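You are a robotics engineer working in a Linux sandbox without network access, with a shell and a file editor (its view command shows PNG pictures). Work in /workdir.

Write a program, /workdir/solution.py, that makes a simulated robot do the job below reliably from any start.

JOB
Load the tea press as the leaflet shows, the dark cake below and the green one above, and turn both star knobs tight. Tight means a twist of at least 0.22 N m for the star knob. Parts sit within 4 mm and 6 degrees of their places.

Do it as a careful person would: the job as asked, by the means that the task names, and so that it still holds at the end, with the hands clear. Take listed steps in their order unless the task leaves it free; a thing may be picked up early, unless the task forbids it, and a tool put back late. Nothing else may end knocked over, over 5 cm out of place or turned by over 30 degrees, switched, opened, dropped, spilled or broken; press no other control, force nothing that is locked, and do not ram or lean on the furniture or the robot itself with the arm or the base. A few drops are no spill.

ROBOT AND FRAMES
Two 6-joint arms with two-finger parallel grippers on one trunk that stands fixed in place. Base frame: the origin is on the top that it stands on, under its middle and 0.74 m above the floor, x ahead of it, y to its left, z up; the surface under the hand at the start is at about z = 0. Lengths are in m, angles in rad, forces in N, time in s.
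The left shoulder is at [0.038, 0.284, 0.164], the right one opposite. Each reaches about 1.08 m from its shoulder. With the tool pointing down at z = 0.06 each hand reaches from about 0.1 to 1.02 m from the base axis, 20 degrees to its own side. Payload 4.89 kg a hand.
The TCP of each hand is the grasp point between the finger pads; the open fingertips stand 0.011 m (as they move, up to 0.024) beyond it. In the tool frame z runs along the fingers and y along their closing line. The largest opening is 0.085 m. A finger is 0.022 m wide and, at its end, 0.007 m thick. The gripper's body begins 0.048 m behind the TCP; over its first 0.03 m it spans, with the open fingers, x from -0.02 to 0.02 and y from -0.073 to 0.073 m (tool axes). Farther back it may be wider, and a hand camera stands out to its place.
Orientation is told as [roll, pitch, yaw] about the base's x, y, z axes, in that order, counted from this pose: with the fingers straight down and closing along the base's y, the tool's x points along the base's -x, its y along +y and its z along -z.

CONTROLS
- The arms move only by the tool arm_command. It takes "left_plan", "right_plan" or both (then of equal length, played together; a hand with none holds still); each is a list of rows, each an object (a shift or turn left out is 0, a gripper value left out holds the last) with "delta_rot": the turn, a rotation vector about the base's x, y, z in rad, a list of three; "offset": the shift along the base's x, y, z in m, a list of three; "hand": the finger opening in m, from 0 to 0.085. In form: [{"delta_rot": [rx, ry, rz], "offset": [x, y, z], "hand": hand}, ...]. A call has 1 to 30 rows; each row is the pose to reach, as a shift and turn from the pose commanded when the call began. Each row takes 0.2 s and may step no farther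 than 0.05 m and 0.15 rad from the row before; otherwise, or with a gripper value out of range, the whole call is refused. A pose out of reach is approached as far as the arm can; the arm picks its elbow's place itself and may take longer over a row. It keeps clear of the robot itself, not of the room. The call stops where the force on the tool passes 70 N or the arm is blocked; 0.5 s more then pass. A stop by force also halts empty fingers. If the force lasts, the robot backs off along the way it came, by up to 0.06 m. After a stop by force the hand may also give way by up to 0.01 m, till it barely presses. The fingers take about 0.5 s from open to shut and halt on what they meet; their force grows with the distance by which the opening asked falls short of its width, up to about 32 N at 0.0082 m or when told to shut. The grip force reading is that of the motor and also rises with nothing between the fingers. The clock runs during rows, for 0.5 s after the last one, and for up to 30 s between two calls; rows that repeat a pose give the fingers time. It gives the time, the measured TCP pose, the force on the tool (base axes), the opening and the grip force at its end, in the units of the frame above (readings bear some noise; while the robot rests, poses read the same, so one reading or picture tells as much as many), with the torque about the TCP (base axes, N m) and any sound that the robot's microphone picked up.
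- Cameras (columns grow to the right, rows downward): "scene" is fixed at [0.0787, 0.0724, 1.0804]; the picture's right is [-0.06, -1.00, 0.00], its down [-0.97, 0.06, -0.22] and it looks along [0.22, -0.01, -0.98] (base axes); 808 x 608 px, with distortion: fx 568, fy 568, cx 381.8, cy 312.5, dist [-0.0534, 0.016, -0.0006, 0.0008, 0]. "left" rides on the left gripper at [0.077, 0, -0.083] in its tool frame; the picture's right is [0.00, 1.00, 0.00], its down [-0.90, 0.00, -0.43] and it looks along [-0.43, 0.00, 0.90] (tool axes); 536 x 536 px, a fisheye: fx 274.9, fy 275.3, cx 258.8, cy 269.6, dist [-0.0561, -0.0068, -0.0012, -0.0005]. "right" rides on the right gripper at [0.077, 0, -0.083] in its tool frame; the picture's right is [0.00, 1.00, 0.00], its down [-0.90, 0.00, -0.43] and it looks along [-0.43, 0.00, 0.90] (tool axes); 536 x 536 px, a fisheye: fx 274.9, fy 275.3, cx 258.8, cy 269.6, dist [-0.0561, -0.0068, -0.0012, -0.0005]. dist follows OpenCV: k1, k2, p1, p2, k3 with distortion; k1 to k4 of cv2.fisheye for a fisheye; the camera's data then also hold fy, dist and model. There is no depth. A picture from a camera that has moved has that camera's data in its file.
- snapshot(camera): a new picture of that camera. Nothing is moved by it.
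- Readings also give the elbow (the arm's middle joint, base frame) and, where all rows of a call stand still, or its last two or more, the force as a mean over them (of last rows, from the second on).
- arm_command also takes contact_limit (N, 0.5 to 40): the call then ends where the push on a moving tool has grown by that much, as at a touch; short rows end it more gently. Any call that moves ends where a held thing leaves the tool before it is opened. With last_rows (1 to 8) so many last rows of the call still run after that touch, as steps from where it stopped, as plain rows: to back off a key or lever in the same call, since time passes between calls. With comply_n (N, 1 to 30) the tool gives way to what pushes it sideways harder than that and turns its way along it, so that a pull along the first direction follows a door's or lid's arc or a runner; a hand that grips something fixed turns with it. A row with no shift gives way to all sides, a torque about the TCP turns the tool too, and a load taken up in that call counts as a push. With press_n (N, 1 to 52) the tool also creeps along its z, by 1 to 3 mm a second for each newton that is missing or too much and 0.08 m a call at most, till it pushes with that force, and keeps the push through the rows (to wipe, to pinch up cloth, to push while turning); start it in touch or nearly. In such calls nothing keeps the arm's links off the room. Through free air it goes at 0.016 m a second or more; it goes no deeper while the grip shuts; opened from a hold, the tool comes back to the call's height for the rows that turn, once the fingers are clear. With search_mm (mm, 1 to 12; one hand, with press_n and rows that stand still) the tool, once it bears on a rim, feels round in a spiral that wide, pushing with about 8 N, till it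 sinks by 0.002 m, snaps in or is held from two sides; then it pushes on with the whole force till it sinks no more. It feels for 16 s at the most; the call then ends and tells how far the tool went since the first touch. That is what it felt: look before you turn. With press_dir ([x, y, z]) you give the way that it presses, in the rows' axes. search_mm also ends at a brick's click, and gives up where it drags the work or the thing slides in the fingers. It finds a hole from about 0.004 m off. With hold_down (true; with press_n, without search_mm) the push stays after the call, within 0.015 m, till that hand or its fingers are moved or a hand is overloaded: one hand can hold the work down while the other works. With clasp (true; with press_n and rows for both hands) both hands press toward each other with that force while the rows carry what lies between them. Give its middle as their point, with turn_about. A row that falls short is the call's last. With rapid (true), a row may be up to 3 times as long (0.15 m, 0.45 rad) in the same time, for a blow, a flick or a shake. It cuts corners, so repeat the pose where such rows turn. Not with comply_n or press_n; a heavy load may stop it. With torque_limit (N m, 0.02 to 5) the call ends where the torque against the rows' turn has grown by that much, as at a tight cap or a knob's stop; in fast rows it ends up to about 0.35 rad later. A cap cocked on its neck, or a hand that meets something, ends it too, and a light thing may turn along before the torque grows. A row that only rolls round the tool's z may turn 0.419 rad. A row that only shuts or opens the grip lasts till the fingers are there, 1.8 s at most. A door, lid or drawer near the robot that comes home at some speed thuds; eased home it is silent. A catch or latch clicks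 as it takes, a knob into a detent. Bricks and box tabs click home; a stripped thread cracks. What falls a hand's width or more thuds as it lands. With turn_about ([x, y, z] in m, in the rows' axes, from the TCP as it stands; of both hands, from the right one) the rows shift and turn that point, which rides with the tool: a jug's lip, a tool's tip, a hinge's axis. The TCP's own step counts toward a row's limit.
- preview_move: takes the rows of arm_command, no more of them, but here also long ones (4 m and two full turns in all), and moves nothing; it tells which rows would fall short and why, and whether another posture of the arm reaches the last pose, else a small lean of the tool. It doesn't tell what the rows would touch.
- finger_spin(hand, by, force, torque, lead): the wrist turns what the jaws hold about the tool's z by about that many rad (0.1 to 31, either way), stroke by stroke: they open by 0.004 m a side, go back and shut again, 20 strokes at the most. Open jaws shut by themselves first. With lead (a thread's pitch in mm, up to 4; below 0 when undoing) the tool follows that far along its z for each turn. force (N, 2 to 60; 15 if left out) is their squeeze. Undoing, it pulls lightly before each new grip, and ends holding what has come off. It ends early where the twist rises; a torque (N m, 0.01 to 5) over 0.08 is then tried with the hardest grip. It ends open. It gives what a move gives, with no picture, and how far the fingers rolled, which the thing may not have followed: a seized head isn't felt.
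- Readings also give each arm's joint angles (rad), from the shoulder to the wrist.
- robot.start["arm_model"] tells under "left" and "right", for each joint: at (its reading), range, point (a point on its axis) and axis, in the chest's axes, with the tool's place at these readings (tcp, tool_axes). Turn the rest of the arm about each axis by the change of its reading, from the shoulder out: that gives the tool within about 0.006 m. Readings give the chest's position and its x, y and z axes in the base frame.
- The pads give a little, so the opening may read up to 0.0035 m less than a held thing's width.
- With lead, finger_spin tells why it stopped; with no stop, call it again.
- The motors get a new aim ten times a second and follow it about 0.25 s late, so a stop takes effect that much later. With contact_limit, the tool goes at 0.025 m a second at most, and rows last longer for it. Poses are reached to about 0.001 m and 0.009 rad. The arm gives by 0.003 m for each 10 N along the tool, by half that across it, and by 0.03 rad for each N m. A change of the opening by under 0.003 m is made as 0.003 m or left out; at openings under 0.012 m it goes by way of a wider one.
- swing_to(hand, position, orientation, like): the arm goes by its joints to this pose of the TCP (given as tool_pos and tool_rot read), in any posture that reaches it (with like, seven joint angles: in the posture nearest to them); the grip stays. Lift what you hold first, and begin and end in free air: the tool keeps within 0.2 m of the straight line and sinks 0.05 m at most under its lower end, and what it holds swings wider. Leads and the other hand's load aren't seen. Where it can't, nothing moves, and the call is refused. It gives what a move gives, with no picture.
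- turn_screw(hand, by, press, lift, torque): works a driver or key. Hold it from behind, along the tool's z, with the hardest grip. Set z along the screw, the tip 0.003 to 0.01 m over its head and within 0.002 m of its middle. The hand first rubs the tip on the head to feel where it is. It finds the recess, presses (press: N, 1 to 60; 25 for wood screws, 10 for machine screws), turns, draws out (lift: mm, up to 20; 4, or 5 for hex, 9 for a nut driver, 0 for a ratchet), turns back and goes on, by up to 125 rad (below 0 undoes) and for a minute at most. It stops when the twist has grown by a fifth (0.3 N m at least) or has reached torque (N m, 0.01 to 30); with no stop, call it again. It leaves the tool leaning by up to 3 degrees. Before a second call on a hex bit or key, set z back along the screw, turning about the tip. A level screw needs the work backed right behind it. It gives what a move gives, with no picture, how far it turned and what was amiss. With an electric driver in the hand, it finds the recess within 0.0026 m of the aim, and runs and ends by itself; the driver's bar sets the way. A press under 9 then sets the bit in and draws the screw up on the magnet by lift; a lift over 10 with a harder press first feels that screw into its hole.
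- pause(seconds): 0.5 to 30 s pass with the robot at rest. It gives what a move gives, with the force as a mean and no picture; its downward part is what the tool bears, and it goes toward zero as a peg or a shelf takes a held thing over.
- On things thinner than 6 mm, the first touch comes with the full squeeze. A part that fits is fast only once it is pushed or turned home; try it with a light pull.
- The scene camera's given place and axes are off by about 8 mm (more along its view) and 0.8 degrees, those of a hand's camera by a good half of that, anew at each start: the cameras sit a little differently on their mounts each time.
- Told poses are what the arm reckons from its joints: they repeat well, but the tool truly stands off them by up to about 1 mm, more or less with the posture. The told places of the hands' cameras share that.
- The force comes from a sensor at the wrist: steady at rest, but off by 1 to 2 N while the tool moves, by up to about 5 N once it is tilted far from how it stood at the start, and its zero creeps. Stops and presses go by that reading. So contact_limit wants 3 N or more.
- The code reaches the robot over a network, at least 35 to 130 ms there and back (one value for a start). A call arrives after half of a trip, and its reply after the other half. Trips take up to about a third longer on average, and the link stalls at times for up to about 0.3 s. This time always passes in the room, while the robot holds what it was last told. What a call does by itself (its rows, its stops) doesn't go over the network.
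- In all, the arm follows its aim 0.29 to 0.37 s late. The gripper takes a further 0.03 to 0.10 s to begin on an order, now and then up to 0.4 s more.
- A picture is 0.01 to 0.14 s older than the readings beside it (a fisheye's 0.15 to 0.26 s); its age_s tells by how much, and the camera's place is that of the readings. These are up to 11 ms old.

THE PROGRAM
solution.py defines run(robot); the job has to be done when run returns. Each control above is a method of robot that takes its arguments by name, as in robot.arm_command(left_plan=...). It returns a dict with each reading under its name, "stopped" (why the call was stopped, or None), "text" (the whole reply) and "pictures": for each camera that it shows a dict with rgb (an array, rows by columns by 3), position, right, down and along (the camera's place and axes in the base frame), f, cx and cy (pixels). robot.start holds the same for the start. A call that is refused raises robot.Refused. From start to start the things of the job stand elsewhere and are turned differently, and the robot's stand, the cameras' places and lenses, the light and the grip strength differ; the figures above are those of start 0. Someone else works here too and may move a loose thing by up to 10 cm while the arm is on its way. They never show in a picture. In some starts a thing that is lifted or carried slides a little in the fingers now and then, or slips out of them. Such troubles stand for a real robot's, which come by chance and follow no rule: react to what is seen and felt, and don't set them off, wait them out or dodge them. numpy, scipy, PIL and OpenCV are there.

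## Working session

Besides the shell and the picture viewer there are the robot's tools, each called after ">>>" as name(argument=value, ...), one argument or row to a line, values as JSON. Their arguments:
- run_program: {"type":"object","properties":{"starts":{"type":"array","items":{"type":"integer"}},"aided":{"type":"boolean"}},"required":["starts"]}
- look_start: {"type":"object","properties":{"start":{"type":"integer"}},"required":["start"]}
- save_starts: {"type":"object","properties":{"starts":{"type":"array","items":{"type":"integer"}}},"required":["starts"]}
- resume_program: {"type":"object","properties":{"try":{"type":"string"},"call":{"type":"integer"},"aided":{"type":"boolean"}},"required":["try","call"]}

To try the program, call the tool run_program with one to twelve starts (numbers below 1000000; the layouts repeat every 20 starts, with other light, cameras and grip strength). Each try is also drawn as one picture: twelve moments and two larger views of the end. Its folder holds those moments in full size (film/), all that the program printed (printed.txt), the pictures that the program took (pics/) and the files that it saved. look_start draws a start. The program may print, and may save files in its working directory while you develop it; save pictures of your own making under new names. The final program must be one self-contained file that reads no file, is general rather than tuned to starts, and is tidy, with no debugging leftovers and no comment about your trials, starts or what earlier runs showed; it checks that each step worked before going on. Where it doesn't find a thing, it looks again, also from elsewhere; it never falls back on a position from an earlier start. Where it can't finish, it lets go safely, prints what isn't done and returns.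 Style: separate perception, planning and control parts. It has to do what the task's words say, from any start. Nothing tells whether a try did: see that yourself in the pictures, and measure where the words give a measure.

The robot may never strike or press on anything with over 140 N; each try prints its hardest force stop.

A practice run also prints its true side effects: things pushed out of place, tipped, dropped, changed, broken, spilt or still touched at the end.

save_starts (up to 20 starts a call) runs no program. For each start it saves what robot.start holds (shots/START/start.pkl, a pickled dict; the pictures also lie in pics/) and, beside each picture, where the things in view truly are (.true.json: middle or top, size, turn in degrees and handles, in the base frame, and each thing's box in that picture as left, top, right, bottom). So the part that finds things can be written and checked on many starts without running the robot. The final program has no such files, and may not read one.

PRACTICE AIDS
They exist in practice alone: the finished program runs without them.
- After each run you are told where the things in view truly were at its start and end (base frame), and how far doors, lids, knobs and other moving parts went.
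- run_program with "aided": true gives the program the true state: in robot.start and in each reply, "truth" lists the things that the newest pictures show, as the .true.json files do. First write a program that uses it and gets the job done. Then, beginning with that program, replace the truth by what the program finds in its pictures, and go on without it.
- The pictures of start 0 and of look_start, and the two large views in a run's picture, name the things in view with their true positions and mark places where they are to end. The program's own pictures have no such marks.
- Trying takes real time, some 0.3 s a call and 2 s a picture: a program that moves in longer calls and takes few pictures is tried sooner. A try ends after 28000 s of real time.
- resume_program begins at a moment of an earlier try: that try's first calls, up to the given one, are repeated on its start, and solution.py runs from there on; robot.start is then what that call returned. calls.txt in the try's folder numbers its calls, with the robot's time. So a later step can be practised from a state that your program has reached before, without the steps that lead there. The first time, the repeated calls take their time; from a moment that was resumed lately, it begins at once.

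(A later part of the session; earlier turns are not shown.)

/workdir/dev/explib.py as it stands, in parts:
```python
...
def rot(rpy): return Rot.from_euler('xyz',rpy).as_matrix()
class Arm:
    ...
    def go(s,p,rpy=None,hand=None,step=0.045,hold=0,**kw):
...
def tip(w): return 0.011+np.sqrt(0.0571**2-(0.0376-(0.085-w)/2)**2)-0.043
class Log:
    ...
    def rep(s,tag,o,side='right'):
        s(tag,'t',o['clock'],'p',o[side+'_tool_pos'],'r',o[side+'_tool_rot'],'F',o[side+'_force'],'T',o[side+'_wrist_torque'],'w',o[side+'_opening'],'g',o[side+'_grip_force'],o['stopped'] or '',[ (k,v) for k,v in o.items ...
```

```bash
cd /workdir; ls runs/012_start19; cat runs/012_start19/printed.txt | head -40; sed -n '/^def run/,$p' runs/010_start19/solution.py | head -60; cat runs/010_start19/log.txt | cut -c1-250 | head -30
```

```text
calls.txt
film
film.png
log.txt
pics
printed.txt
solution.py
STOP stopped in row 5 (right hand): the force on the tool changed by as much as was asked; the commanded pose now lies on the row's line, as far along as the tool got
def run(robot):
    log=Log()
    o=robot.pause(seconds=0.5); robot.start=o
    A=Arm(robot,'right')
    def kn(o): return [(u['centre'],u['yaw'],u['tilt']) for u in o['truth'] if u['name']=='star knob' and u['centre'][2]>0.1]
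    o=A.go(A.p-[0,0,0.02],step=0.002,contact_limit=4)
    def twist(by,step,lead=0.0015,hand=None,hold=0,**kw):
        n=int(np.ceil(abs(by)/step))
        rows=[dict(delta_rot=[0,0,by*(k+1)/n],offset=[0,0,lead*by*(k+1)/n/2/np.pi]) for k in range(n)]
        if hand is not None: rows[0]['hand']=hand
        rows+=[dict(rows[-1]) for _ in range(hold)]
        return robot.arm_command(right_plan=rows,**kw)
    def grip(w): return robot.arm_command(right_plan=[dict(hand=w)])
    t=time.time()
    o=twist(-4.71,0.3,0,press_n=4,torque_limit=0.3); log.rep('first',o); log(kn(o))
    o=robot.arm_command(right_plan=[dict(offset=[0,0,0.003])]*4); log.rep('pull',o); log(kn(o))
    o=robot.arm_command(right_plan=[dict(offset=[0,0,-0.003])]*2)
    grip(0.05); twist(4.71,0.41,0)
    for i in range(7):
        o=grip(0.0); log.rep('grip',o)
        o=twist(-5.236 if i<6 else -0.1,0.4,torque_limit=0.15); log.rep('turn',o); log('  ',kn(o),time.time()-t)
        if o['stopped'] or i==6: break
        grip(0.05); twist(5.236,0.41,0)
    for i in range(16):
        o=twist(-0.2,0.1,hold=3,torque_limit=0.3); log.rep('tight',o); log('  ',kn(o))
        if abs(o['right_wrist_torque'][2])>0.7: break
    log(o['text'])
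    o=grip(0.06); log(kn(o))
first t 236.9 p [0.3657, -0.1142, 0.1833] r [-0.002, 0.012, -2.211] F [1.8, 6.1, 2.4] T [0.23, 0.08, 0.01] w 0.0409 g 26.2  []
[([0.365, -0.115, 0.16], -3.0, 0)]
pull t 238.5 p [0.3657, -0.1142, 0.1833] r [-0.004, 0.012, -2.213] F [2.1, 8.0, -5.2] T [0.31, 0.01, -0.02] w 0.0409 g 26.7  []
[([0.365, -0.115, 0.16], -3.0, 0)]
grip t 246.3 p [0.366, -0.1159, 0.1824] r [0.001, 0.004, 2.505] F [-0.3, -0.7, 0.5] T [0.08, -0.04, -0.02] w 0.0409 g 26.5  []
turn t 250.0 p [0.366, -0.1146, 0.1808] r [-0.005, 0.01, -2.603] F [-0.9, 11.1, 0.2] T [0.02, -0.12, 0.01] w 0.0409 g 26.5  []
   [([0.365, -0.115, 0.158], 64.0, 0)] 31.78126335144043
grip t 256.9 p [0.367, -0.1165, 0.1815] r [-0.007, 0.005, 2.635] F [1.9, 5.6, 1.1] T [-0.2, 0.04, -0.04] w 0.0409 g 26.7  []
turn t 260.9 p [0.3642, -0.1158, 0.1803] r [-0.009, 0.01, -2.599] F [-8.7, 8.2, 4.0] T [-0.01, -0.11, 0.05] w 0.0401 g 24.0  []
   [([0.365, -0.115, 0.157], 134.0, 0)] 49.458839416503906
grip t 267.8 p [0.367, -0.1161, 0.1799] r [-0.012, 0.005, 2.637] F [1.2, 4.0, 0.5] T [0.21, 0.03, -0.04] w 0.0401 g 26.6  []
turn t 272.1 p [0.3668, -0.1144, 0.1785] r [-0.007, 0.016, -2.599] F [1.4, 12.3, 0.4] T [0.13, -0.16, 0.0] w 0.0395 g 27.0  []
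   [([0.365, -0.115, 0.156], -165.0, 0)] 70.44036316871643
grip t 279.1 p [0.367, -0.1165, 0.1788] r [-0.012, 0.003, 2.637] F [2.3, 6.1, 0.5] T [-0.08, 0.07, -0.03] w 0.0395 g 26.8  []
turn t 283.6 p [0.3669, -0.1141, 0.1773] r [-0.007, 0.016, -2.602] F [1.3, 13.4, 0.2] T [0.0, -0.25, 0.0] w 0.0395 g 26.8  []
   [([0.365, -0.115, 0.155], -105.0, 0)] 97.32834506034851
grip t 290.4 p [0.3671, -0.1164, 0.1775] r [-0.009, 0.007, 2.632] F [1.4, 2.3, 0.7] T [0.11, -0.03, -0.02] w 0.0395 g 26.6  []
turn t 294.4 p [0.367, -0.1138, 0.1762] r [-0.007, 0.017, -2.6] F [1.5, 13.2, 0.7] T [0.23, -0.19, 0.01] w 0.0395 g 27.6  []
   [([0.365, -0.115, 0.153], -45.0, 0)] 125.34573292732239
grip t 300.6 p [0.3673, -0.1165, 0.1756] r [-0.007, 0.006, 2.632] F [1.3, 4.5, 0.0] T [0.1, -0.09, -0.01] w 0.0395 g 26.6  []
turn t 304.7 p [0.3669, -0.1139, 0.1746] r [-0.007, 0.016, -2.599] F [2.1, 13.6, -0.1] T [0.02, -0.27, -0.01] w 0.0395 g 26.5  []
   [([0.365, -0.115, 0.152], 16.0, 0)] 156.36258172988892
grip t 310.8 p [0.3669, -0.1163, 0.1747] r [-0.009, 0.009, 2.637] F [1.3, 2.5, 0.3] T [0.11, -0.06, 0.0] w 0.0395 g 27.1  []
turn t 311.9 p [0.3667, -0.1165, 0.1747] r [-0.009, 0.009, 2.538] F [1.3, 4.4, 0.2] T [-0.01, -0.05, 0.03] w 0.0395 g 26.7  []
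   [([0.365, -0.115, 0.152], 10.0, 0)] 170.8835825920105
tight t 313.6 p [0.3664, -0.1168, 0.1746] r [-0.007, 0.009, 2.335] F [-1.4, 3.7, 0.3] T [-0.09, -0.04, 0.02] w 0.0395 g 26.7  []
   [([0.365, -0.115, 0.152], -2.0, 0)]
tight t 315.4 p [0.3661, -0.117, 0.1745] r [-0.007, 0.007, 2.14] F [-2.2, 3.0, 0.3] T [-0.03, -0.02, 0.03] w 0.0395 g 26.4  []
   [([0.365, -0.115, 0.152], -13.0, 0)]
tight t 317.2 p [0.3656, -0.1172, 0.1744] r [-0.009, 0.007, 1.941] F [-5.6, 0.4, 0.9] T [0.11, -0.12, 0.05] w 0.0395 g 26.9  []
```

```bash
cd /workdir; cat dev/explib.py > solution.py; cat >> solution.py <<'EOF'
def run(robot):
    log=Log()
    o=robot.pause(seconds=0.5); robot.start=o
    A=Arm(robot,'right')
    def kn(o): return [(u['name'][:4],u['centre'],u['yaw'],u['tilt']) for u in o['truth'] if u['name'] in('star knob','yoke bar') and u['centre'][2]>0.1]
    def twist(by,step,lead=0.0015,hand=None,hold=0,**kw):
        n=int(np.ceil(abs(by)/step))
        rows=[dict(delta_rot=[0,0,by*(k+1)/n],offset=[0,0,lead*by*(k+1)/n/2/np.pi]) for k in range(n)]
        if hand is not None: rows[0]['hand']=hand
        rows+=[dict(rows[-1]) for _ in range(hold)]
        return robot.arm_command(right_plan=rows,**kw)
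    def grip(w): return robot.arm_command(right_plan=[dict(hand=w)])
    def back(o,yaw,xy):
        grip(0.05)
        p=np.array(o['right_tool_pos']); y=o['right_tool_rot'][2]
        o=twist(yaw-y,0.41,0)
        R=rot(o['right_tool_rot']); w=Rot.from_matrix(rot([0,0,yaw])@R.T).as_rotvec()
        return robot.arm_command(right_plan=[dict(offset=[*(np.array(xy)-o['right_tool_pos'][:2]),0],delta_rot=w.tolist())]*2)
    def sync(o): A.p=np.array(o['right_tool_pos']); A.R=rot(o['right_tool_rot'])
    def rundown(xy,n):
        A.go(A.p+[0,0.0003,0])
        o=A.go(A.p-[0,0,0.02],step=0.002,contact_limit=4); log.rep('touch',o)
        o=twist(-4.71,0.3,0,press_n=4,torque_limit=0.3); log.rep('first',o); log(kn(o))
        back(o,-2.21+4.712,xy)
        for i in range(n):
            o=grip(0.0)
            o=twist(-4.189,0.4,torque_limit=0.12); log.rep('turn',o); log('  ',kn(o))
            if o['stopped']: break
            o=back(o,o['right_tool_rot'][2]+4.189,xy)
        return o
    r1=[0.3656,-0.115]; r2=[0.3656,0.015]
    o=rundown(r1,7); sync(o)
    A.go([*A.p[:2],0.24])
    q=[0.391,-0.361]; y=np.radians(116-120+30); gz=0.011+tip(0.037)
    A.go([*q,0.24],[0,0,y],hand=0.055); A.go([*q,0.06]); A.go([*q,gz],step=0.015); log.rep('grip',grip(0))
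    A.go([*q,0.24]); A.go([*r2,0.24],[0,0,2.5]); A.go([*r2,0.154+gz],hold=2)
    o=rundown(r2,12)
    log('end')
EOF
```

```text
(no output)
```

>>> resume_program(
  try="runs/008_start19",
  call=181,
  aided=true,
)

```text
start 19: the program ran to its end; ended at 437 s after 98 calls; force stops 0; side effects: press knob is still touched; picture: runs/013_start19/film.png
truly, at the start (base frame, m): mould ring middle [0.296, 0.09, 0.015], turned 32.0 degrees; dark tea cake middle [0.232, 0.305, 0.009], turned 130.0 degrees; plunger middle [0.407, 0.147, 0.012], turned 68.0 degrees; mould ring middle [0.471, -0.242, 0.015], turned -111.0 degrees; green tea cake middle [0.273, -0.266, 0.009], turned 110.0 degrees; plunger middle [0.468, -0.036, 0.012], turned 93.0 degrees; pressure cap middle [0.43, 0.252, 0.011], turned -122.0 degrees; yoke bar middle [0.21, -0.028, 0.009], turned -92.0 degrees; star knob middle [0.49, -0.362, 0.012], turned 102.0 degrees; star knob middle [0.391, -0.361, 0.012], turned 116.0 degrees; leaflet middle [0.678, 0.033, 0.133], turned -81.0 degrees
truly, at the end (base frame, m): mould ring middle [0.365, -0.05, 0.031], turned 76.0 degrees; plunger middle [0.366, -0.05, 0.053], turned 113.0 degrees; mould ring middle [0.366, -0.049, 0.072], turned -66.0 degrees; plunger middle [0.366, -0.049, 0.094], turned 141.0 degrees; pressure cap middle [0.366, -0.049, 0.111], turned -77.0 degrees; yoke bar middle [0.365, -0.049, 0.131], turned -90.0 degrees; star knob middle [0.365, -0.115, 0.153], turned 122.0 degrees; star knob middle [0.365, 0.015, 0.151], turned 170.0 degrees; leaflet middle [0.678, 0.033, 0.133], turned -81.0 degrees
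STOP stopped in row 5 (right hand): the force on the tool changed by as much as was asked; the commanded pose now lies on the row's line, as far along as the tool got
STOP stopped in row 5 (right hand): the force on the tool changed by as much as was asked; the commanded pose now lies on the row's line, as far along as the tool got
```

```bash
cd /workdir; cat runs/013_start19/log.txt | cut -c1-250 | tail -28; tail -3 runs/013_start19/calls.txt
```

```text
   [('yoke', [0.365, -0.05, 0.131], -90.0, 0), ('star', [0.365, -0.115, 0.155], -119.0, 0)]
turn t 304.0 p [0.365, -0.1144, 0.1774] r [0.0, 0.003, -1.679] F [-0.1, -0.2, 0.1] T [0.05, -0.11, 0.02] w 0.0405 g 26.9  []
   [('yoke', [0.365, -0.05, 0.131], -90.0, 0), ('star', [0.365, -0.115, 0.154], 1.0, 0)]
turn t 315.0 p [0.3648, -0.1152, 0.1764] r [-0.002, -0.005, -1.681] F [-3.4, -2.0, 0.7] T [-0.03, -0.03, 0.02] w 0.0405 g 27.2  []
   [('yoke', [0.365, -0.05, 0.131], -90.0, 0), ('star', [0.365, -0.115, 0.153], 121.0, 0)]
grip t 330.5 p [0.3909, -0.3609, 0.0351] r [0.002, 0.003, 0.461] F [0.1, -0.4, 0.4] T [0.03, -0.02, 0.0] w 0.0409 g 27.2  []
touch t 340.2 p [0.3651, 0.0148, 0.1839] r [0.005, 0.0, 2.499] F [-0.8, -1.0, 0.4] T [0.02, -0.01, -0.01] w 0.0409 g 27.0 stopped in row 5 (right hand): the force on the tool changed by as much as was asked; the commanded pose now lies on the row's l
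first t 344.2 p [0.3649, 0.0152, 0.1827] r [0.002, 0.0, -2.206] F [-4.7, -3.4, 3.4] T [0.03, -0.02, 0.02] w 0.0409 g 27.1  []
[('yoke', [0.365, -0.05, 0.131], -90.0, 0), ('star', [0.365, -0.115, 0.153], 121.0, 0), ('star', [0.365, 0.015, 0.159], -37.0, 0)]
turn t 355.4 p [0.3652, 0.0157, 0.1809] r [-0.002, 0.005, -1.691] F [-1.4, 2.6, 0.7] T [0.01, -0.13, 0.02] w 0.0409 g 27.4  []
   [('yoke', [0.365, -0.05, 0.131], -90.0, 0), ('star', [0.365, -0.115, 0.153], 121.0, 0), ('star', [0.365, 0.015, 0.158], 83.0, 0)]
turn t 365.9 p [0.3651, 0.0153, 0.1799] r [-0.002, 0.0, -1.688] F [0.1, -0.4, 0.0] T [0.0, 0.0, 0.02] w 0.0409 g 26.3  []
   [('yoke', [0.365, -0.05, 0.131], -90.0, 0), ('star', [0.365, -0.115, 0.153], 121.0, 0), ('star', [0.365, 0.015, 0.157], -157.0, 0)]
turn t 376.5 p [0.365, 0.0156, 0.1794] r [0.002, 0.007, -1.69] F [-0.5, 3.2, 0.2] T [0.02, -0.04, 0.03] w 0.0409 g 26.3  []
   [('yoke', [0.365, -0.05, 0.131], -90.0, 0), ('star', [0.365, -0.115, 0.153], 121.0, 0), ('star', [0.365, 0.015, 0.156], -37.0, 0)]
turn t 386.7 p [0.365, 0.0148, 0.1787] r [-0.004, 0.002, -1.693] F [0.6, -1.2, 3.6] T [0.03, 0.02, 0.03] w 0.0409 g 27.3  []
   [('yoke', [0.365, -0.05, 0.131], -90.0, 0), ('star', [0.365, -0.115, 0.153], 121.0, 0), ('star', [0.365, 0.015, 0.155], 83.0, 0)]
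turn t 396.9 p [0.3649, 0.015, 0.1769] r [0.0, 0.0, -1.691] F [0.4, 0.0, 0.7] T [0.0, 0.03, 0.04] w 0.0409 g 27.1  []
   [('yoke', [0.365, -0.05, 0.131], -90.0, 0), ('star', [0.365, -0.115, 0.153], 121.0, 0), ('star', [0.365, 0.015, 0.154], -157.0, 0)]
turn t 407.1 p [0.365, 0.0159, 0.1758] r [-0.002, 0.009, -1.695] F [-1.6, 5.5, 0.0] T [0.01, -0.02, 0.02] w 0.0409 g 26.5  []
   [('yoke', [0.365, -0.05, 0.131], -90.0, 0), ('star', [0.365, -0.115, 0.153], 121.0, 0), ('star', [0.365, 0.015, 0.153], -37.0, 0)]
turn t 418.1 p [0.365, 0.0155, 0.1751] r [0.0, 0.005, -1.696] F [-1.2, 2.7, 0.4] T [0.0, -0.09, 0.04] w 0.0409 g 26.5  []
   [('yoke', [0.365, -0.05, 0.131], -90.0, 0), ('star', [0.365, -0.115, 0.153], 121.0, 0), ('star', [0.365, 0.015, 0.152], 82.0, 0)]
turn t 428.6 p [0.3649, 0.015, 0.1736] r [0.003, 0.002, -1.693] F [-2.2, -1.9, 1.0] T [0.05, -0.02, 0.05] w 0.0409 g 26.6  []
   [('yoke', [0.365, -0.05, 0.131], -90.0, 1), ('star', [0.365, -0.115, 0.153], 121.0, 0), ('star', [0.365, 0.015, 0.151], -157.0, 0)]
turn t 437.2 p [0.3653, 0.0142, 0.1737] r [0.003, 0.0, 1.93] F [-0.4, -0.3, 0.9] T [-0.02, 0.09, -0.27] w 0.0409 g 27.0 stopped in row 3 (right hand): the torque grew by the amount asked; the commanded pose is now the measured one []
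   [('yoke', [0.365, -0.049, 0.131], -90.0, 1), ('star', [0.365, -0.115, 0.153], 122.0, 0), ('star', [0.365, 0.015, 0.151], 170.0, 0)]
end
277 434.1 s arm_command
278 436.0 s arm_command
279 437.2 s arm_command
```

```bash
cd /workdir; cat dev/explib.py > solution.py; cat >> solution.py <<'EOF'
def run(robot):
    log=Log()
    o=robot.pause(seconds=0.5); robot.start=o
    A=Arm(robot,'right')
    def kn(o): return [(u['name'][:4],u['centre'],u['yaw'],u['tilt']) for u in o['truth'] if u['name'] in('star knob','yoke bar') and u['centre'][2]>0.1]
    def twist(by,step,lead=0.0015,hand=None,hold=0,**kw):
        n=int(np.ceil(abs(by)/step))
        rows=[dict(delta_rot=[0,0,by*(k+1)/n],offset=[0,0,lead*by*(k+1)/n/2/np.pi]) for k in range(n)]
        if hand is not None: rows[0]['hand']=hand
        rows+=[dict(rows[-1]) for _ in range(hold)]
        return robot.arm_command(right_plan=rows,**kw)
    def grip(w): return robot.arm_command(right_plan=[dict(hand=w)])
    def sync(o): A.p=np.array(o['right_tool_pos']); A.R=rot(o['right_tool_rot'])
    log.rep('start',o)
    for i in range(14):
        o=twist(-0.05,0.05,hold=3); log.rep('t',o); log('  ',kn(o))
        if abs(o['right_wrist_torque'][2])>0.9: break
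    log(o['text'])
    o=robot.pause(seconds=3); log.rep('pause',o)
    o=grip(0.055); log.rep('open',o); log('  ',kn(o)); sync(o)
    A.go([*A.p[:2],0.23]); A.go([0.3656,-0.115,0.23],[0,0,2.1]); A.go([0.3656,-0.115,0.176]); log.rep('grip',grip(0))
    for i in range(14):
        o=twist(-0.05,0.05,hold=3); log.rep('t',o); log('  ',kn(o))
        if abs(o['right_wrist_torque'][2])>0.9: break
    o=grip(0.055); log.rep('open',o); log('  ',kn(o)); sync(o)
    A.go([*A.p[:2],0.23])
EOF
```

```text
(no output)
```

>>> resume_program(
  try="runs/013_start19",
  call=279,
  aided=true,
)

```text
start 19: the program ran to its end; ended at 496 s after 37 calls; force stops 0; side effects: none; picture: runs/014_start19/film.png
truly, at the start (base frame, m): mould ring middle [0.296, 0.09, 0.015], turned 32.0 degrees; dark tea cake middle [0.232, 0.305, 0.009], turned 130.0 degrees; plunger middle [0.407, 0.147, 0.012], turned 68.0 degrees; mould ring middle [0.471, -0.242, 0.015], turned -111.0 degrees; green tea cake middle [0.273, -0.266, 0.009], turned 110.0 degrees; plunger middle [0.468, -0.036, 0.012], turned 93.0 degrees; pressure cap middle [0.43, 0.252, 0.011], turned -122.0 degrees; yoke bar middle [0.21, -0.028, 0.009], turned -92.0 degrees; star knob middle [0.49, -0.362, 0.012], turned 102.0 degrees; star knob middle [0.391, -0.361, 0.012], turned 116.0 degrees; leaflet middle [0.678, 0.033, 0.133], turned -81.0 degrees
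truly, at the end (base frame, m): mould ring middle [0.365, -0.05, 0.031], turned 76.0 degrees; plunger middle [0.366, -0.05, 0.053], turned 113.0 degrees; mould ring middle [0.366, -0.05, 0.072], turned -150.0 degrees; plunger middle [0.366, -0.049, 0.094], turned 141.0 degrees; pressure cap middle [0.366, -0.049, 0.111], turned -77.0 degrees; yoke bar middle [0.365, -0.049, 0.131], turned -90.0 degrees; star knob middle [0.365, -0.115, 0.153], turned 79.0 degrees; star knob middle [0.365, 0.015, 0.151], turned 136.0 degrees; leaflet middle [0.678, 0.033, 0.133], turned -81.0 degrees
```

```bash
cd /workdir; cat runs/014_start19/log.txt | cut -c1-200 | grep -v '^left\|^right\|^chest' | sed "s/'yoke', //;s/'star', //g"
```

```text
start t 437.0 p [0.365, 0.0146, 0.1748] r [0.0, 0.007, 1.628] F [-0.6, 2.3, 0.9] T [0.04, 0.03, -0.14] w 0.0409 g 26.5  []
t t 438.6 p [0.365, 0.0145, 0.1748] r [0.0, 0.002, 1.585] F [-1.9, 3.1, 0.2] T [0.11, -0.05, 0.07] w 0.0409 g 26.9  []
   [([0.365, -0.049, 0.131], -90.0, 1), ([0.365, -0.115, 0.153], 118.0, 0), ([0.365, 0.015, 0.151], 154.0, 0)]
t t 440.1 p [0.365, 0.0144, 0.1748] r [-0.002, 0.003, 1.534] F [-1.4, 3.6, 0.2] T [0.06, 0.0, 0.04] w 0.0409 g 26.2  []
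   [([0.365, -0.049, 0.131], -90.0, 1), ([0.365, -0.115, 0.153], 118.0, 0), ([0.365, 0.015, 0.151], 152.0, 0)]
t t 441.7 p [0.3649, 0.0143, 0.1748] r [0.0, 0.004, 1.482] F [-0.4, -0.1, 1.1] T [0.01, -0.01, 0.04] w 0.0409 g 26.4  []
   [([0.365, -0.049, 0.131], -90.0, 1), ([0.365, -0.115, 0.153], 118.0, 0), ([0.365, 0.015, 0.151], 149.0, 0)]
t t 443.3 p [0.3649, 0.0144, 0.1748] r [-0.002, 0.005, 1.428] F [0.2, -0.8, 0.7] T [0.05, 0.03, 0.02] w 0.0409 g 26.0  []
   [([0.365, -0.049, 0.131], -90.0, 1), ([0.365, -0.115, 0.153], 118.0, 0), ([0.365, 0.015, 0.151], 147.0, 0)]
t t 444.9 p [0.3649, 0.0143, 0.1747] r [-0.002, 0.005, 1.382] F [0.4, -0.1, 0.0] T [0.0, 0.04, 0.03] w 0.0409 g 25.8  []
   [([0.365, -0.049, 0.131], -90.0, 1), ([0.365, -0.115, 0.153], 118.0, 0), ([0.365, 0.015, 0.151], 145.0, 0)]
t t 446.5 p [0.3648, 0.0143, 0.1747] r [-0.002, 0.005, 1.328] F [-0.6, -0.1, 1.3] T [-0.07, 0.01, 0.02] w 0.0405 g 25.2  []
   [([0.365, -0.049, 0.131], -90.0, 1), ([0.365, -0.115, 0.153], 118.0, 0), ([0.365, 0.015, 0.151], 143.0, 0)]
t t 448.0 p [0.3648, 0.0143, 0.1747] r [-0.001, 0.007, 1.281] F [-0.3, 0.0, 0.9] T [0.04, -0.03, 0.02] w 0.0405 g 25.5  []
   [([0.365, -0.049, 0.131], -90.0, 1), ([0.365, -0.115, 0.153], 118.0, 0), ([0.365, 0.015, 0.151], 142.0, 0)]
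t t 449.6 p [0.3647, 0.0143, 0.1747] r [-0.002, 0.007, 1.23] F [-0.1, -0.2, 0.2] T [-0.04, 0.02, -0.07] w 0.0401 g 24.7  []
   [([0.365, -0.049, 0.131], -90.0, 1), ([0.365, -0.115, 0.153], 118.0, 0), ([0.365, 0.015, 0.151], 142.0, 0)]
t t 451.2 p [0.3647, 0.0143, 0.1748] r [-0.002, 0.007, 1.18] F [-0.1, 0.2, 0.6] T [-0.01, 0.01, 0.01] w 0.0395 g 24.2  []
   [([0.365, -0.049, 0.131], -90.0, 1), ([0.365, -0.115, 0.153], 118.0, 0), ([0.365, 0.015, 0.151], 141.0, 0)]
t t 452.8 p [0.3647, 0.0143, 0.1748] r [-0.002, 0.008, 1.134] F [-0.2, 0.2, 0.9] T [-0.06, 0.1, 0.03] w 0.0395 g 23.7  []
   [([0.365, -0.049, 0.131], -90.0, 1), ([0.365, -0.115, 0.153], 118.0, 0), ([0.365, 0.015, 0.151], 139.0, 0)]
t t 454.4 p [0.3646, 0.0144, 0.1748] r [-0.003, 0.008, 1.08] F [-0.8, 0.2, 1.2] T [-0.16, -0.03, 0.05] w 0.0395 g 23.5  []
   [([0.365, -0.049, 0.131], -90.0, 1), ([0.365, -0.115, 0.153], 118.0, 0), ([0.365, 0.015, 0.151], 137.0, 0)]
t t 455.9 p [0.3646, 0.0144, 0.1748] r [-0.004, 0.009, 1.035] F [0.5, 0.2, 0.2] T [0.02, 0.13, 0.09] w 0.0395 g 23.7  []
   [([0.365, -0.049, 0.131], -90.0, 1), ([0.365, -0.115, 0.153], 118.0, 0), ([0.365, 0.015, 0.151], 135.0, 0)]
t t 457.5 p [0.3646, 0.0144, 0.1748] r [-0.004, 0.011, 0.986] F [-1.2, 0.5, 0.1] T [0.1, -0.05, 0.15] w 0.0395 g 23.8  []
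   [([0.365, -0.049, 0.131], -90.0, 1), ([0.365, -0.115, 0.153], 118.0, 0), ([0.365, 0.015, 0.151], 133.0, 0)]
t t 459.1 p [0.3645, 0.0143, 0.1748] r [-0.002, 0.01, 0.935] F [-1.8, 3.6, -0.1] T [0.06, 0.0, 0.11] w 0.0401 g 23.6  []
   [([0.365, -0.049, 0.131], -90.0, 1), ([0.365, -0.115, 0.153], 118.0, 0), ([0.365, 0.015, 0.151], 130.0, 0)]
clock: 459.1
stops so far: 1, the hardest at 70 N
pause t 462.7 p [0.3645, 0.0143, 0.1748] r [-0.002, 0.01, 0.934] F [-2.1, 4.3, 0.0] T [-0.07, -0.02, 0.06] w 0.0401 g 23.4  []
open t 463.9 p [0.3648, 0.0141, 0.1745] r [-0.002, 0.01, 0.934] F [0.1, 0.0, 0.1] T [0.02, 0.02, -0.01] w 0.0547 g 0.1  []
   [([0.365, -0.049, 0.131], -90.0, 1), ([0.365, -0.115, 0.153], 118.0, 0), ([0.365, 0.015, 0.151], 130.0, 0)]
grip t 470.6 p [0.3651, -0.115, 0.1762] r [0.0, 0.001, 2.1] F [-3.5, -1.9, 1.3] T [-0.01, -0.06, -0.01] w 0.0409 g 26.7  []
t t 472.2 p [0.3651, -0.115, 0.1762] r [0.0, 0.003, 2.049] F [-3.3, -1.6, 1.5] T [-0.05, 0.0, 0.05] w 0.0409 g 26.3  []
   [([0.365, -0.049, 0.131], -90.0, 1), ([0.365, -0.115, 0.153], 115.0, 0), ([0.365, 0.015, 0.151], 131.0, 0)]
t t 473.8 p [0.3651, -0.115, 0.1762] r [0.0, 0.002, 1.998] F [-3.3, -2.2, 1.3] T [0.06, -0.04, 0.06] w 0.0409 g 26.9  []
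   [([0.365, -0.049, 0.131], -90.0, 1), ([0.365, -0.115, 0.153], 112.0, 0), ([0.365, 0.015, 0.151], 131.0, 0)]
t t 475.4 p [0.3651, -0.115, 0.1762] r [0.002, 0.002, 1.95] F [-3.5, -1.5, 1.4] T [-0.05, -0.04, 0.04] w 0.0409 g 26.6  []
   [([0.365, -0.049, 0.131], -90.0, 1), ([0.365, -0.115, 0.153], 109.0, 0), ([0.365, 0.015, 0.151], 132.0, 0)]
t t 476.9 p [0.3651, -0.115, 0.1762] r [0.001, 0.003, 1.903] F [-3.7, -1.9, 1.4] T [-0.05, -0.09, 0.09] w 0.0409 g 26.2  []
   [([0.365, -0.049, 0.131], -90.0, 1), ([0.365, -0.115, 0.153], 107.0, 0), ([0.365, 0.015, 0.151], 132.0, 0)]
t t 478.5 p [0.3651, -0.115, 0.1762] r [0.002, 0.0, 1.852] F [-3.6, -2.5, 2.2] T [0.0, -0.05, 0.06] w 0.0409 g 26.8  []
   [([0.365, -0.049, 0.131], -90.0, 1), ([0.365, -0.115, 0.153], 104.0, 0), ([0.365, 0.015, 0.151], 133.0, 0)]
t t 480.1 p [0.3651, -0.115, 0.1762] r [0.002, 0.002, 1.799] F [-3.1, -1.9, 0.5] T [0.01, -0.04, 0.07] w 0.0409 g 26.6  []
   [([0.365, -0.049, 0.131], -90.0, 1), ([0.365, -0.115, 0.153], 101.0, 0), ([0.365, 0.015, 0.151], 133.0, 0)]
t t 481.7 p [0.3651, -0.115, 0.1761] r [0.001, 0.003, 1.747] F [-3.5, -2.0, 1.0] T [0.01, -0.03, 0.03] w 0.0409 g 26.3  []
   [([0.365, -0.049, 0.131], -90.0, 1), ([0.365, -0.115, 0.153], 98.0, 0), ([0.365, 0.015, 0.151], 133.0, 0)]
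t t 483.2 p [0.3651, -0.115, 0.1761] r [0.003, 0.002, 1.704] F [-3.4, -1.8, 1.2] T [0.03, -0.05, 0.04] w 0.0409 g 26.8  []
   [([0.365, -0.049, 0.131], -90.0, 1), ([0.365, -0.115, 0.153], 95.0, 0), ([0.365, 0.015, 0.151], 134.0, 0)]
t t 484.8 p [0.3651, -0.1149, 0.1761] r [0.003, 0.004, 1.653] F [-3.2, -1.8, 1.2] T [-0.09, 0.04, 0.03] w 0.0409 g 26.4  []
   [([0.365, -0.049, 0.131], -90.0, 1), ([0.365, -0.115, 0.153], 92.0, 0), ([0.365, 0.015, 0.151], 134.0, 0)]
t t 486.4 p [0.3651, -0.115, 0.1761] r [0.004, 0.0, 1.599] F [-3.7, -1.2, 1.4] T [-0.15, -0.12, 0.07] w 0.0409 g 27.0  []
   [([0.365, -0.049, 0.131], -90.0, 1), ([0.365, -0.115, 0.153], 89.0, 0), ([0.365, 0.015, 0.151], 134.0, 0)]
t t 488.1 p [0.3651, -0.1149, 0.1761] r [0.004, 0.004, 1.555] F [-3.7, -1.7, 1.9] T [-0.08, -0.04, 0.05] w 0.0409 g 26.1  []
   [([0.365, -0.049, 0.131], -90.0, 1), ([0.365, -0.115, 0.153], 87.0, 0), ([0.365, 0.015, 0.151], 134.0, 0)]
t t 489.6 p [0.3651, -0.115, 0.1761] r [0.004, 0.0, 1.501] F [-3.8, -1.8, 1.3] T [-0.01, -0.08, 0.07] w 0.0409 g 27.1  []
   [([0.365, -0.049, 0.131], -90.0, 1), ([0.365, -0.115, 0.153], 84.0, 0), ([0.365, 0.015, 0.151], 135.0, 0)]
t t 491.2 p [0.3651, -0.1149, 0.176] r [0.004, 0.004, 1.448] F [-3.1, -1.8, 1.4] T [-0.04, 0.03, 0.05] w 0.0409 g 26.3  []
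   [([0.365, -0.049, 0.131], -90.0, 1), ([0.365, -0.115, 0.153], 81.0, 0), ([0.365, 0.015, 0.151], 135.0, 0)]
t t 492.8 p [0.3651, -0.1149, 0.176] r [0.003, 0.004, 1.401] F [-3.8, -1.6, 1.1] T [-0.09, -0.1, 0.06] w 0.0409 g 26.6  []
   [([0.365, -0.049, 0.131], -90.0, 1), ([0.365, -0.115, 0.153], 78.0, 0), ([0.365, 0.015, 0.151], 135.0, 0)]
open t 494.4 p [0.365, -0.1149, 0.176] r [0.003, 0.002, 1.4] F [-0.7, 0.6, 0.5] T [-0.09, -0.08, 0.0] w 0.0547 g 0.1  []
   [([0.365, -0.049, 0.131], -90.0, 1), ([0.365, -0.115, 0.153], 79.0, 0), ([0.365, 0.015, 0.151], 136.0, 0)]
```

```bash
cd /workdir; sed -n '/^def run/,$p' runs/009_start19/solution.py | grep finger_spin; grep -h -i 'roll\|twist' runs/009_start19/log.txt runs/011_start19/log.txt | cut -c1-300 | head; cat dev/explib.py > solution.py; cat >> solution.py <<'EOF'
def run(robot):
    log=Log()
    o=robot.pause(seconds=0.5); robot.start=o
    A=Arm(robot,'right')
    def kn(o): return [(u['centre'][2],u['yaw'],u['tilt']) for u in o['truth'] if u['name'] in('star knob','yoke bar') and u['centre'][2]>0.1]
    def twist(by,step,lead=0.0015,hand=None,hold=0,**kw):
        n=int(np.ceil(abs(by)/step))
        rows=[dict(delta_rot=[0,0,by*(k+1)/n],offset=[0,0,lead*by*(k+1)/n/2/np.pi]) for k in range(n)]
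        if hand is not None: rows[0]['hand']=hand
        rows+=[dict(rows[-1]) for _ in range(hold)]
        return robot.arm_command(right_plan=rows,**kw)
    def grip(w): return robot.arm_command(right_plan=[dict(hand=w)])
    def sync(o): A.p=np.array(o['right_tool_pos']); A.R=rot(o['right_tool_rot'])
    log.rep('start',o)
    for i in range(20):
        o=twist(-0.15,0.075,hold=0); T=[o['right_wrist_torque'][2]]
        for k in range(3): o=robot.pause(seconds=0.5); T.append(o['right_wrist_torque'][2])
        log(i,o['right_tool_rot'][2],o['right_force'],o['right_opening'],T,kn(o),o['stopped'],[l for l in o['text'].split('\n') if 'sound' in l or 'heard' in l])
        if np.mean(T)>0.9: break
    o=grip(0.055); log.rep('open',o); log('  ',kn(o)); sync(o)
    for k in range(3): o=robot.pause(seconds=8); log('  ',kn(o))
    A.go([*A.p[:2],0.23])
EOF
```

```text
        o=robot.finger_spin(hand='right',by=6.28,force=20,lead=1.5,torque=0.35); log.rep('spin',o); log([ (k,v) for k,v in o.items() if not k.startswith(('left','right_','chest','text','truth','pict'))]); log('   ',kn(robot.snapshot(camera='right')))
[('stopped', None), ('clock', 281.8), ('stops so far', '1, the hardest at 70 N'), ('fingers rolled', 6.283), ('strokes', 4)]
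[('stopped', None), ('clock', 312.5), ('stops so far', '1, the hardest at 70 N'), ('fingers rolled', 6.283), ('strokes', 4)]
[('stopped', None), ('clock', 342.5), ('stops so far', '1, the hardest at 70 N'), ('fingers rolled', 6.283), ('strokes', 4)]
[('stopped', None), ('clock', 373.0), ('stops so far', '1, the hardest at 70 N'), ('fingers rolled', 6.283), ('strokes', 4)]
[('stopped', None), ('clock', 405.0), ('stops so far', '1, the hardest at 70 N'), ('fingers rolled', 6.283), ('strokes', 4)]
[('stopped', None), ('clock', 436.7), ('stops so far', '1, the hardest at 70 N'), ('fingers rolled', 6.283), ('strokes', 4)]
```

>>> resume_program(
  try="runs/013_start19",
  call=279,
  aided=true,
)

```text
start 19: the program ran to its end; ended at 555 s after 86 calls; force stops 0; side effects: none; picture: runs/015_start19/film.png
truly, at the start (base frame, m): mould ring middle [0.296, 0.09, 0.015], turned 32.0 degrees; dark tea cake middle [0.232, 0.305, 0.009], turned 130.0 degrees; plunger middle [0.407, 0.147, 0.012], turned 68.0 degrees; mould ring middle [0.471, -0.242, 0.015], turned -111.0 degrees; green tea cake middle [0.273, -0.266, 0.009], turned 110.0 degrees; plunger middle [0.468, -0.036, 0.012], turned 93.0 degrees; pressure cap middle [0.43, 0.252, 0.011], turned -122.0 degrees; yoke bar middle [0.21, -0.028, 0.009], turned -92.0 degrees; star knob middle [0.49, -0.362, 0.012], turned 102.0 degrees; star knob middle [0.391, -0.361, 0.012], turned 116.0 degrees; leaflet middle [0.678, 0.033, 0.133], turned -81.0 degrees
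truly, at the end (base frame, m): mould ring middle [0.365, -0.05, 0.031], turned 76.0 degrees; plunger middle [0.366, -0.05, 0.053], turned 113.0 degrees; mould ring middle [0.366, -0.05, 0.072], turned -60.0 degrees; plunger middle [0.366, -0.05, 0.094], turned 141.0 degrees; pressure cap middle [0.366, -0.049, 0.111], turned -77.0 degrees; yoke bar middle [0.365, -0.049, 0.131], turned -90.0 degrees; star knob middle [0.365, -0.115, 0.153], turned 129.0 degrees; star knob middle [0.365, 0.015, 0.151], turned 94.0 degrees; leaflet middle [0.678, 0.033, 0.133], turned -81.0 degrees
```

```bash
cd /workdir; cat runs/015_start19/log.txt | cut -c1-220
```

```text
start t 437.0 p [0.365, 0.0146, 0.1748] r [0.0, 0.007, 1.628] F [-0.6, 2.3, 0.9] T [0.04, 0.03, -0.14] w 0.0409 g 26.5  []
0 1.477 [-0.1, -0.1, 0.6] 0.0409 [0.17, 0.06, -0.02, 0.01] [(0.131, -90.0, 1), (0.153, 118.0, 0), (0.151, 149.0, 0)] None []
1 1.328 [0.5, -0.3, 0.3] 0.0405 [0.15, -0.03, -0.07, -0.03] [(0.131, -90.0, 1), (0.153, 118.0, 0), (0.151, 145.0, 0)] None []
2 1.18 [0.3, 0.2, 0.0] 0.0395 [0.18, 0.08, -0.04, -0.03] [(0.131, -90.0, 1), (0.153, 117.0, 0), (0.151, 142.0, 0)] None []
3 1.033 [0.0, 0.1, 0.3] 0.0395 [0.2, 0.07, 0.04, 0.04] [(0.131, -90.0, 1), (0.153, 117.0, 0), (0.151, 135.0, 0)] None []
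4 0.883 [-0.5, -0.2, 0.7] 0.0401 [0.32, 0.18, 0.04, 0.06] [(0.131, -90.0, 1), (0.153, 117.0, 0), (0.151, 128.0, 0)] None []
5 0.735 [-4.6, 3.0, 1.7] 0.0401 [0.34, 0.16, 0.1, 0.11] [(0.131, -90.0, 1), (0.153, 116.0, 0), (0.151, 119.0, 0)] None []
6 0.583 [-3.7, 3.2, 0.2] 0.0401 [0.31, 0.2, 0.2, 0.18] [(0.131, -90.0, 1), (0.153, 116.0, 0), (0.151, 111.0, 0)] None []
7 0.433 [-2.2, 2.0, -0.3] 0.0405 [0.21, 0.14, 0.13, 0.12] [(0.131, -90.0, 1), (0.153, 116.0, 0), (0.151, 107.0, 0)] None []
8 0.279 [-1.6, 4.1, 0.4] 0.0409 [0.24, 0.06, -0.06, -0.01] [(0.131, -90.0, 1), (0.153, 116.0, 0), (0.151, 105.0, 0)] None []
9 0.126 [-1.8, 5.8, 0.1] 0.0405 [0.06, -0.09, -0.14, -0.1] [(0.131, -90.0, 1), (0.153, 117.0, 0), (0.151, 105.0, 0)] None []
10 -0.016 [-3.6, 5.6, 0.1] 0.0395 [0.35, 0.19, 0.13, 0.11] [(0.131, -90.0, 1), (0.153, 118.0, 0), (0.151, 104.0, 0)] None []
11 -0.164 [-0.4, 5.4, 0.3] 0.0405 [0.3, 0.2, 0.16, 0.26] [(0.131, -90.0, 1), (0.153, 119.0, 0), (0.151, 101.0, 0)] None []
12 -0.318 [-1.1, 5.8, 0.1] 0.0409 [0.18, 0.04, 0.09, 0.06] [(0.131, -90.0, 1), (0.153, 120.0, 0), (0.151, 100.0, 0)] None []
13 -0.471 [0.8, 8.1, 0.0] 0.0409 [0.06, -0.07, -0.03, -0.07] [(0.131, -90.0, 1), (0.153, 121.0, 0), (0.151, 100.0, 0)] None []
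14 -0.623 [1.4, 3.2, 1.5] 0.0395 [0.14, -0.08, -0.07, -0.07] [(0.131, -90.0, 1), (0.153, 123.0, 0), (0.151, 100.0, 0)] None []
15 -0.766 [0.9, 4.5, -0.3] 0.0405 [0.31, 0.17, 0.14, 0.17] [(0.131, -90.0, 1), (0.153, 124.0, 0), (0.151, 98.0, 0)] None []
16 -0.92 [1.3, 2.4, 2.3] 0.0409 [0.17, 0.08, 0.01, 0.01] [(0.131, -90.0, 1), (0.153, 126.0, 0), (0.151, 96.0, 0)] None []
17 -1.073 [0.3, 1.6, 0.0] 0.0405 [0.04, -0.1, -0.09, -0.1] [(0.131, -90.0, 1), (0.153, 127.0, 0), (0.151, 97.0, 0)] None []
18 -1.217 [0.8, 0.0, 0.2] 0.0395 [0.33, 0.14, 0.06, 0.1] [(0.131, -90.0, 1), (0.153, 128.0, 0), (0.151, 96.0, 0)] None []
19 -1.362 [0.6, 0.6, 0.7] 0.0405 [0.3, 0.2, 0.15, 0.09] [(0.131, -90.0, 1), (0.153, 129.0, 0), (0.151, 93.0, 0)] None []
open t 527.9 p [0.3651, 0.0146, 0.1751] r [-0.002, 0.011, -1.37] F [0.2, 0.0, 0.5] T [-0.02, 0.03, 0.0] w 0.0557 g 0.1  []
   [(0.131, -90.0, 1), (0.153, 129.0, 0), (0.151, 94.0, 0)]
   [(0.131, -90.0, 1), (0.153, 129.0, 0), (0.151, 94.0, 0)]
   [(0.131, -90.0, 1), (0.153, 129.0, 0), (0.151, 94.0, 0)]
   [(0.131, -90.0, 1), (0.153, 129.0, 0), (0.151, 94.0, 0)]
```

```bash
cd /workdir; cat dev/explib.py > solution.py; cat >> solution.py <<'EOF'
def run(robot):
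    log=Log()
    o=robot.pause(seconds=0.5); robot.start=o
    A=Arm(robot,'right')
    def kn(o): return [(u['centre'][2],u['yaw'],u['tilt']) for u in o['truth'] if u['name'] in('star knob','yoke bar') and u['centre'][2]>0.1]
    def grip(w): return robot.arm_command(right_plan=[dict(hand=w)])
    def sync(o): A.p=np.array(o['right_tool_pos']); A.R=rot(o['right_tool_rot'])
    def extra(o): return [l for l in o['text'].split('\n') if not l.startswith(('left','right','chest','clock','stops so'))]
    log.rep('start',o)
    def spin_(tq):
        o=robot.finger_spin(hand='right',by=6.28,force=30,lead=1.5,torque=tq); log.rep('spin',o); log('   ',extra(o)); o=robot.pause(seconds=0.5); log('   ',kn(o)); sync(o)
    for r,z in (([0.3653,-0.115],0.176),([0.3653,0.0146],0.1745),([0.3653,-0.115],0.176),([0.3653,0.0146],0.1745)):
        spin_(0.3)
        A.go(A.p,hand=0.055,hold=1);A.go([*A.p[:2],0.23]); A.go([*r,0.23],[0,0,1.6]); A.go([*r,z],hold=1)
    spin_(0.5)
    A.go(A.p,hand=0.055,hold=1);A.go([*A.p[:2],0.23])
    for k in range(2): o=robot.pause(seconds=8); log('  ',kn(o))
EOF
```

```text
(no output)
```

>>> resume_program(
  try="runs/013_start19",
  call=279,
  aided=true,
)

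```text
start 19: the program ran to its end; ended at 576 s after 31 calls; force stops 0; side effects: none; picture: runs/016_start19/film.png
truly, at the start (base frame, m): mould ring middle [0.296, 0.09, 0.015], turned 32.0 degrees; dark tea cake middle [0.232, 0.305, 0.009], turned 130.0 degrees; plunger middle [0.407, 0.147, 0.012], turned 68.0 degrees; mould ring middle [0.471, -0.242, 0.015], turned -111.0 degrees; green tea cake middle [0.273, -0.266, 0.009], turned 110.0 degrees; plunger middle [0.468, -0.036, 0.012], turned 93.0 degrees; pressure cap middle [0.43, 0.252, 0.011], turned -122.0 degrees; yoke bar middle [0.21, -0.028, 0.009], turned -92.0 degrees; star knob middle [0.49, -0.362, 0.012], turned 102.0 degrees; star knob middle [0.391, -0.361, 0.012], turned 116.0 degrees; leaflet middle [0.678, 0.033, 0.133], turned -81.0 degrees
truly, at the end (base frame, m): mould ring middle [0.365, -0.05, 0.031], turned 76.0 degrees; plunger middle [0.366, -0.05, 0.053], turned 113.0 degrees; mould ring middle [0.366, -0.049, 0.072], turned -75.0 degrees; plunger middle [0.366, -0.049, 0.094], turned 141.0 degrees; pressure cap middle [0.366, -0.049, 0.111], turned -77.0 degrees; yoke bar middle [0.365, -0.049, 0.131], turned -90.0 degrees; star knob middle [0.365, -0.115, 0.153], turned -26.0 degrees; star knob middle [0.365, 0.015, 0.151], turned 139.0 degrees; leaflet middle [0.678, 0.033, 0.133], turned -81.0 degrees
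```

```bash
cd /workdir; cat runs/016_start19/log.txt | cut -c1-420
```

```text
start t 437.0 p [0.365, 0.0146, 0.1748] r [0.0, 0.007, 1.628] F [-0.7, 2.6, 1.1] T [0.02, 0.04, -0.15] w 0.0409 g 26.5  []
spin t 451.9 p [0.3652, 0.0148, 0.1749] r [0.005, 0.009, 2.167] F [-0.1, -0.4, 0.0] T [0.05, -0.01, -0.01] w 0.0608 g 0.1 the twist at the wrist rose to the torque asked for []
    ['fingers rolled: 0.454', 'strokes: 2', 'stopped: the twist at the wrist rose to the torque asked for']
    [(0.131, -90.0, 1), (0.153, 117.0, 0), (0.151, 139.0, 0)]
spin t 477.7 p [0.3647, -0.1149, 0.1754] r [-0.002, -0.002, 0.049] F [-0.2, -0.4, 0.6] T [0.05, -0.04, 0.0] w 0.0604 g 0.1 the twist at the wrist rose to the torque asked for []
    ['fingers rolled: 2.478', 'strokes: 3', 'stopped: the twist at the wrist rose to the torque asked for']
    [(0.131, -90.0, 1), (0.153, -30.0, 0), (0.151, 142.0, 0)]
spin t 499.1 p [0.3648, 0.0142, 0.174] r [0.002, 0.003, 1.587] F [-0.4, -0.2, 0.0] T [0.01, -0.06, -0.01] w 0.0597 g 0.0 the twist at the wrist rose to the torque asked for []
    ['fingers rolled: 0.0', 'strokes: 2', 'stopped: the twist at the wrist rose to the torque asked for']
    [(0.131, -90.0, 1), (0.153, -27.0, 0), (0.151, 142.0, 0)]
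spin t 519.6 p [0.3647, -0.1151, 0.1766] r [0.0, 0.002, 1.253] F [0.4, -0.3, 0.1] T [0.05, 0.07, -0.01] w 0.0608 g 0.0 the twist at the wrist rose to the torque asked for []
    ['fingers rolled: 0.122', 'strokes: 2', 'stopped: the twist at the wrist rose to the torque asked for']
    [(0.131, -90.0, 1), (0.153, -32.0, 0), (0.151, 144.0, 0)]
spin t 555.4 p [0.3649, 0.0152, 0.1736] r [0.002, -0.002, 1.604] F [0.0, -0.1, -0.3] T [0.01, 0.01, -0.02] w 0.06 g 0.1 the twist at the wrist rose to the torque asked for []
    ['fingers rolled: 1.937', 'strokes: 4', 'stopped: the twist at the wrist rose to the torque asked for']
    [(0.131, -90.0, 1), (0.153, -26.0, 0), (0.151, 139.0, 0)]
   [(0.131, -90.0, 1), (0.153, -26.0, 0), (0.151, 139.0, 0)]
   [(0.131, -90.0, 1), (0.153, -26.0, 0), (0.151, 139.0, 0)]
```

```bash
cd /workdir; tail -4 runs/016_start19/calls.txt; cat dev/explib.py > solution.py; cat >> solution.py <<'EOF'
def run(robot):
    log=Log()
    o=robot.pause(seconds=0.5); robot.start=o
    A=Arm(robot,'right')
    def kn(o): return [(u['centre'],u['yaw'],u['tilt']) for u in o['truth'] if u['name'] in('star knob','yoke bar') and u['centre'][2]>0.1]
    def grip(w): return robot.arm_command(right_plan=[dict(hand=w)])
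    def sync(o): A.p=np.array(o['right_tool_pos']); A.R=rot(o['right_tool_rot'])
    def twist(by,step,lead=0.0015,hand=None,hold=0,**kw):
        n=int(np.ceil(abs(by)/step))
        rows=[dict(delta_rot=[0,0,by*(k+1)/n],offset=[0,0,lead*by*(k+1)/n/2/np.pi]) for k in range(n)]
        if hand is not None: rows[0]['hand']=hand
        rows+=[dict(rows[-1]) for _ in range(hold)]
        return robot.arm_command(right_plan=rows,**kw)
    def show(t,o): log(t,o['right_tool_rot'][2],o['right_opening'],o['right_wrist_torque'][2],kn(o),(o['stopped'] or '')[:18])
    def at(r,z,k):
        y=[u for u in kn(robot.pause(seconds=0.5)) if u[0][2]>0.14 and abs(u[0][1]-r[1])<0.01][0][1]
        yaw=np.radians((y+15-60)%30+60)
        A.go(A.p,hand=0.055,hold=1);A.go([*A.p[:2],0.23]); A.go([*r,0.23],[0,0,yaw]); A.go([*r,z],hold=1); show('grip',grip(0))
    r1,r2=[0.3653,-0.115],[0.3653,0.0146]
    at(r1,0.176,0)
    for i in range(3): o=twist(-0.06,0.06); show('k1 tighten',o)
    sync(o); at(r2,0.1745,1)
    for i in range(10): o=twist(0.08,0.08); show('k2 loosen',o)
    for i in range(4): o=twist(0.4,0.2); show('k2 loosen',o)
    sync(o); at(r1,0.176,0)
    for i in range(10): o=twist(-0.1,0.1); show('k1 tighten',o)
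    sync(o)
    A.go(A.p,hand=0.055,hold=1);A.go([*A.p[:2],0.23])
EOF
```

```text
307 557.8 s arm_command
308 559.0 s arm_command
309 567.6 s pause
310 576.2 s pause
```

>>> resume_program(
  try="runs/016_start19",
  call=308,
  aided=true,
)

```text
start 19: the program ran to its end; ended at 620 s after 48 calls; force stops 0; side effects: none; picture: runs/017_start19/film.png
truly, at the start (base frame, m): mould ring middle [0.296, 0.09, 0.015], turned 32.0 degrees; dark tea cake middle [0.232, 0.305, 0.009], turned 130.0 degrees; plunger middle [0.407, 0.147, 0.012], turned 68.0 degrees; mould ring middle [0.471, -0.242, 0.015], turned -111.0 degrees; green tea cake middle [0.273, -0.266, 0.009], turned 110.0 degrees; plunger middle [0.468, -0.036, 0.012], turned 93.0 degrees; pressure cap middle [0.43, 0.252, 0.011], turned -122.0 degrees; yoke bar middle [0.21, -0.028, 0.009], turned -92.0 degrees; star knob middle [0.49, -0.362, 0.012], turned 102.0 degrees; star knob middle [0.391, -0.361, 0.012], turned 116.0 degrees; leaflet middle [0.678, 0.033, 0.133], turned -81.0 degrees
truly, at the end (base frame, m): mould ring middle [0.365, -0.05, 0.031], turned 76.0 degrees; plunger middle [0.366, -0.051, 0.053], turned 113.0 degrees; mould ring middle [0.367, -0.05, 0.072], turned -56.0 degrees; plunger middle [0.366, -0.049, 0.094], turned 141.0 degrees; pressure cap middle [0.366, -0.049, 0.111], turned -77.0 degrees; yoke bar middle [0.365, -0.049, 0.131], turned -90.0 degrees; star knob middle [0.365, -0.115, 0.153], turned -90.0 degrees; star knob middle [0.365, 0.015, 0.152], turned -116.0 degrees; leaflet middle [0.678, 0.033, 0.133], turned -81.0 degrees
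```

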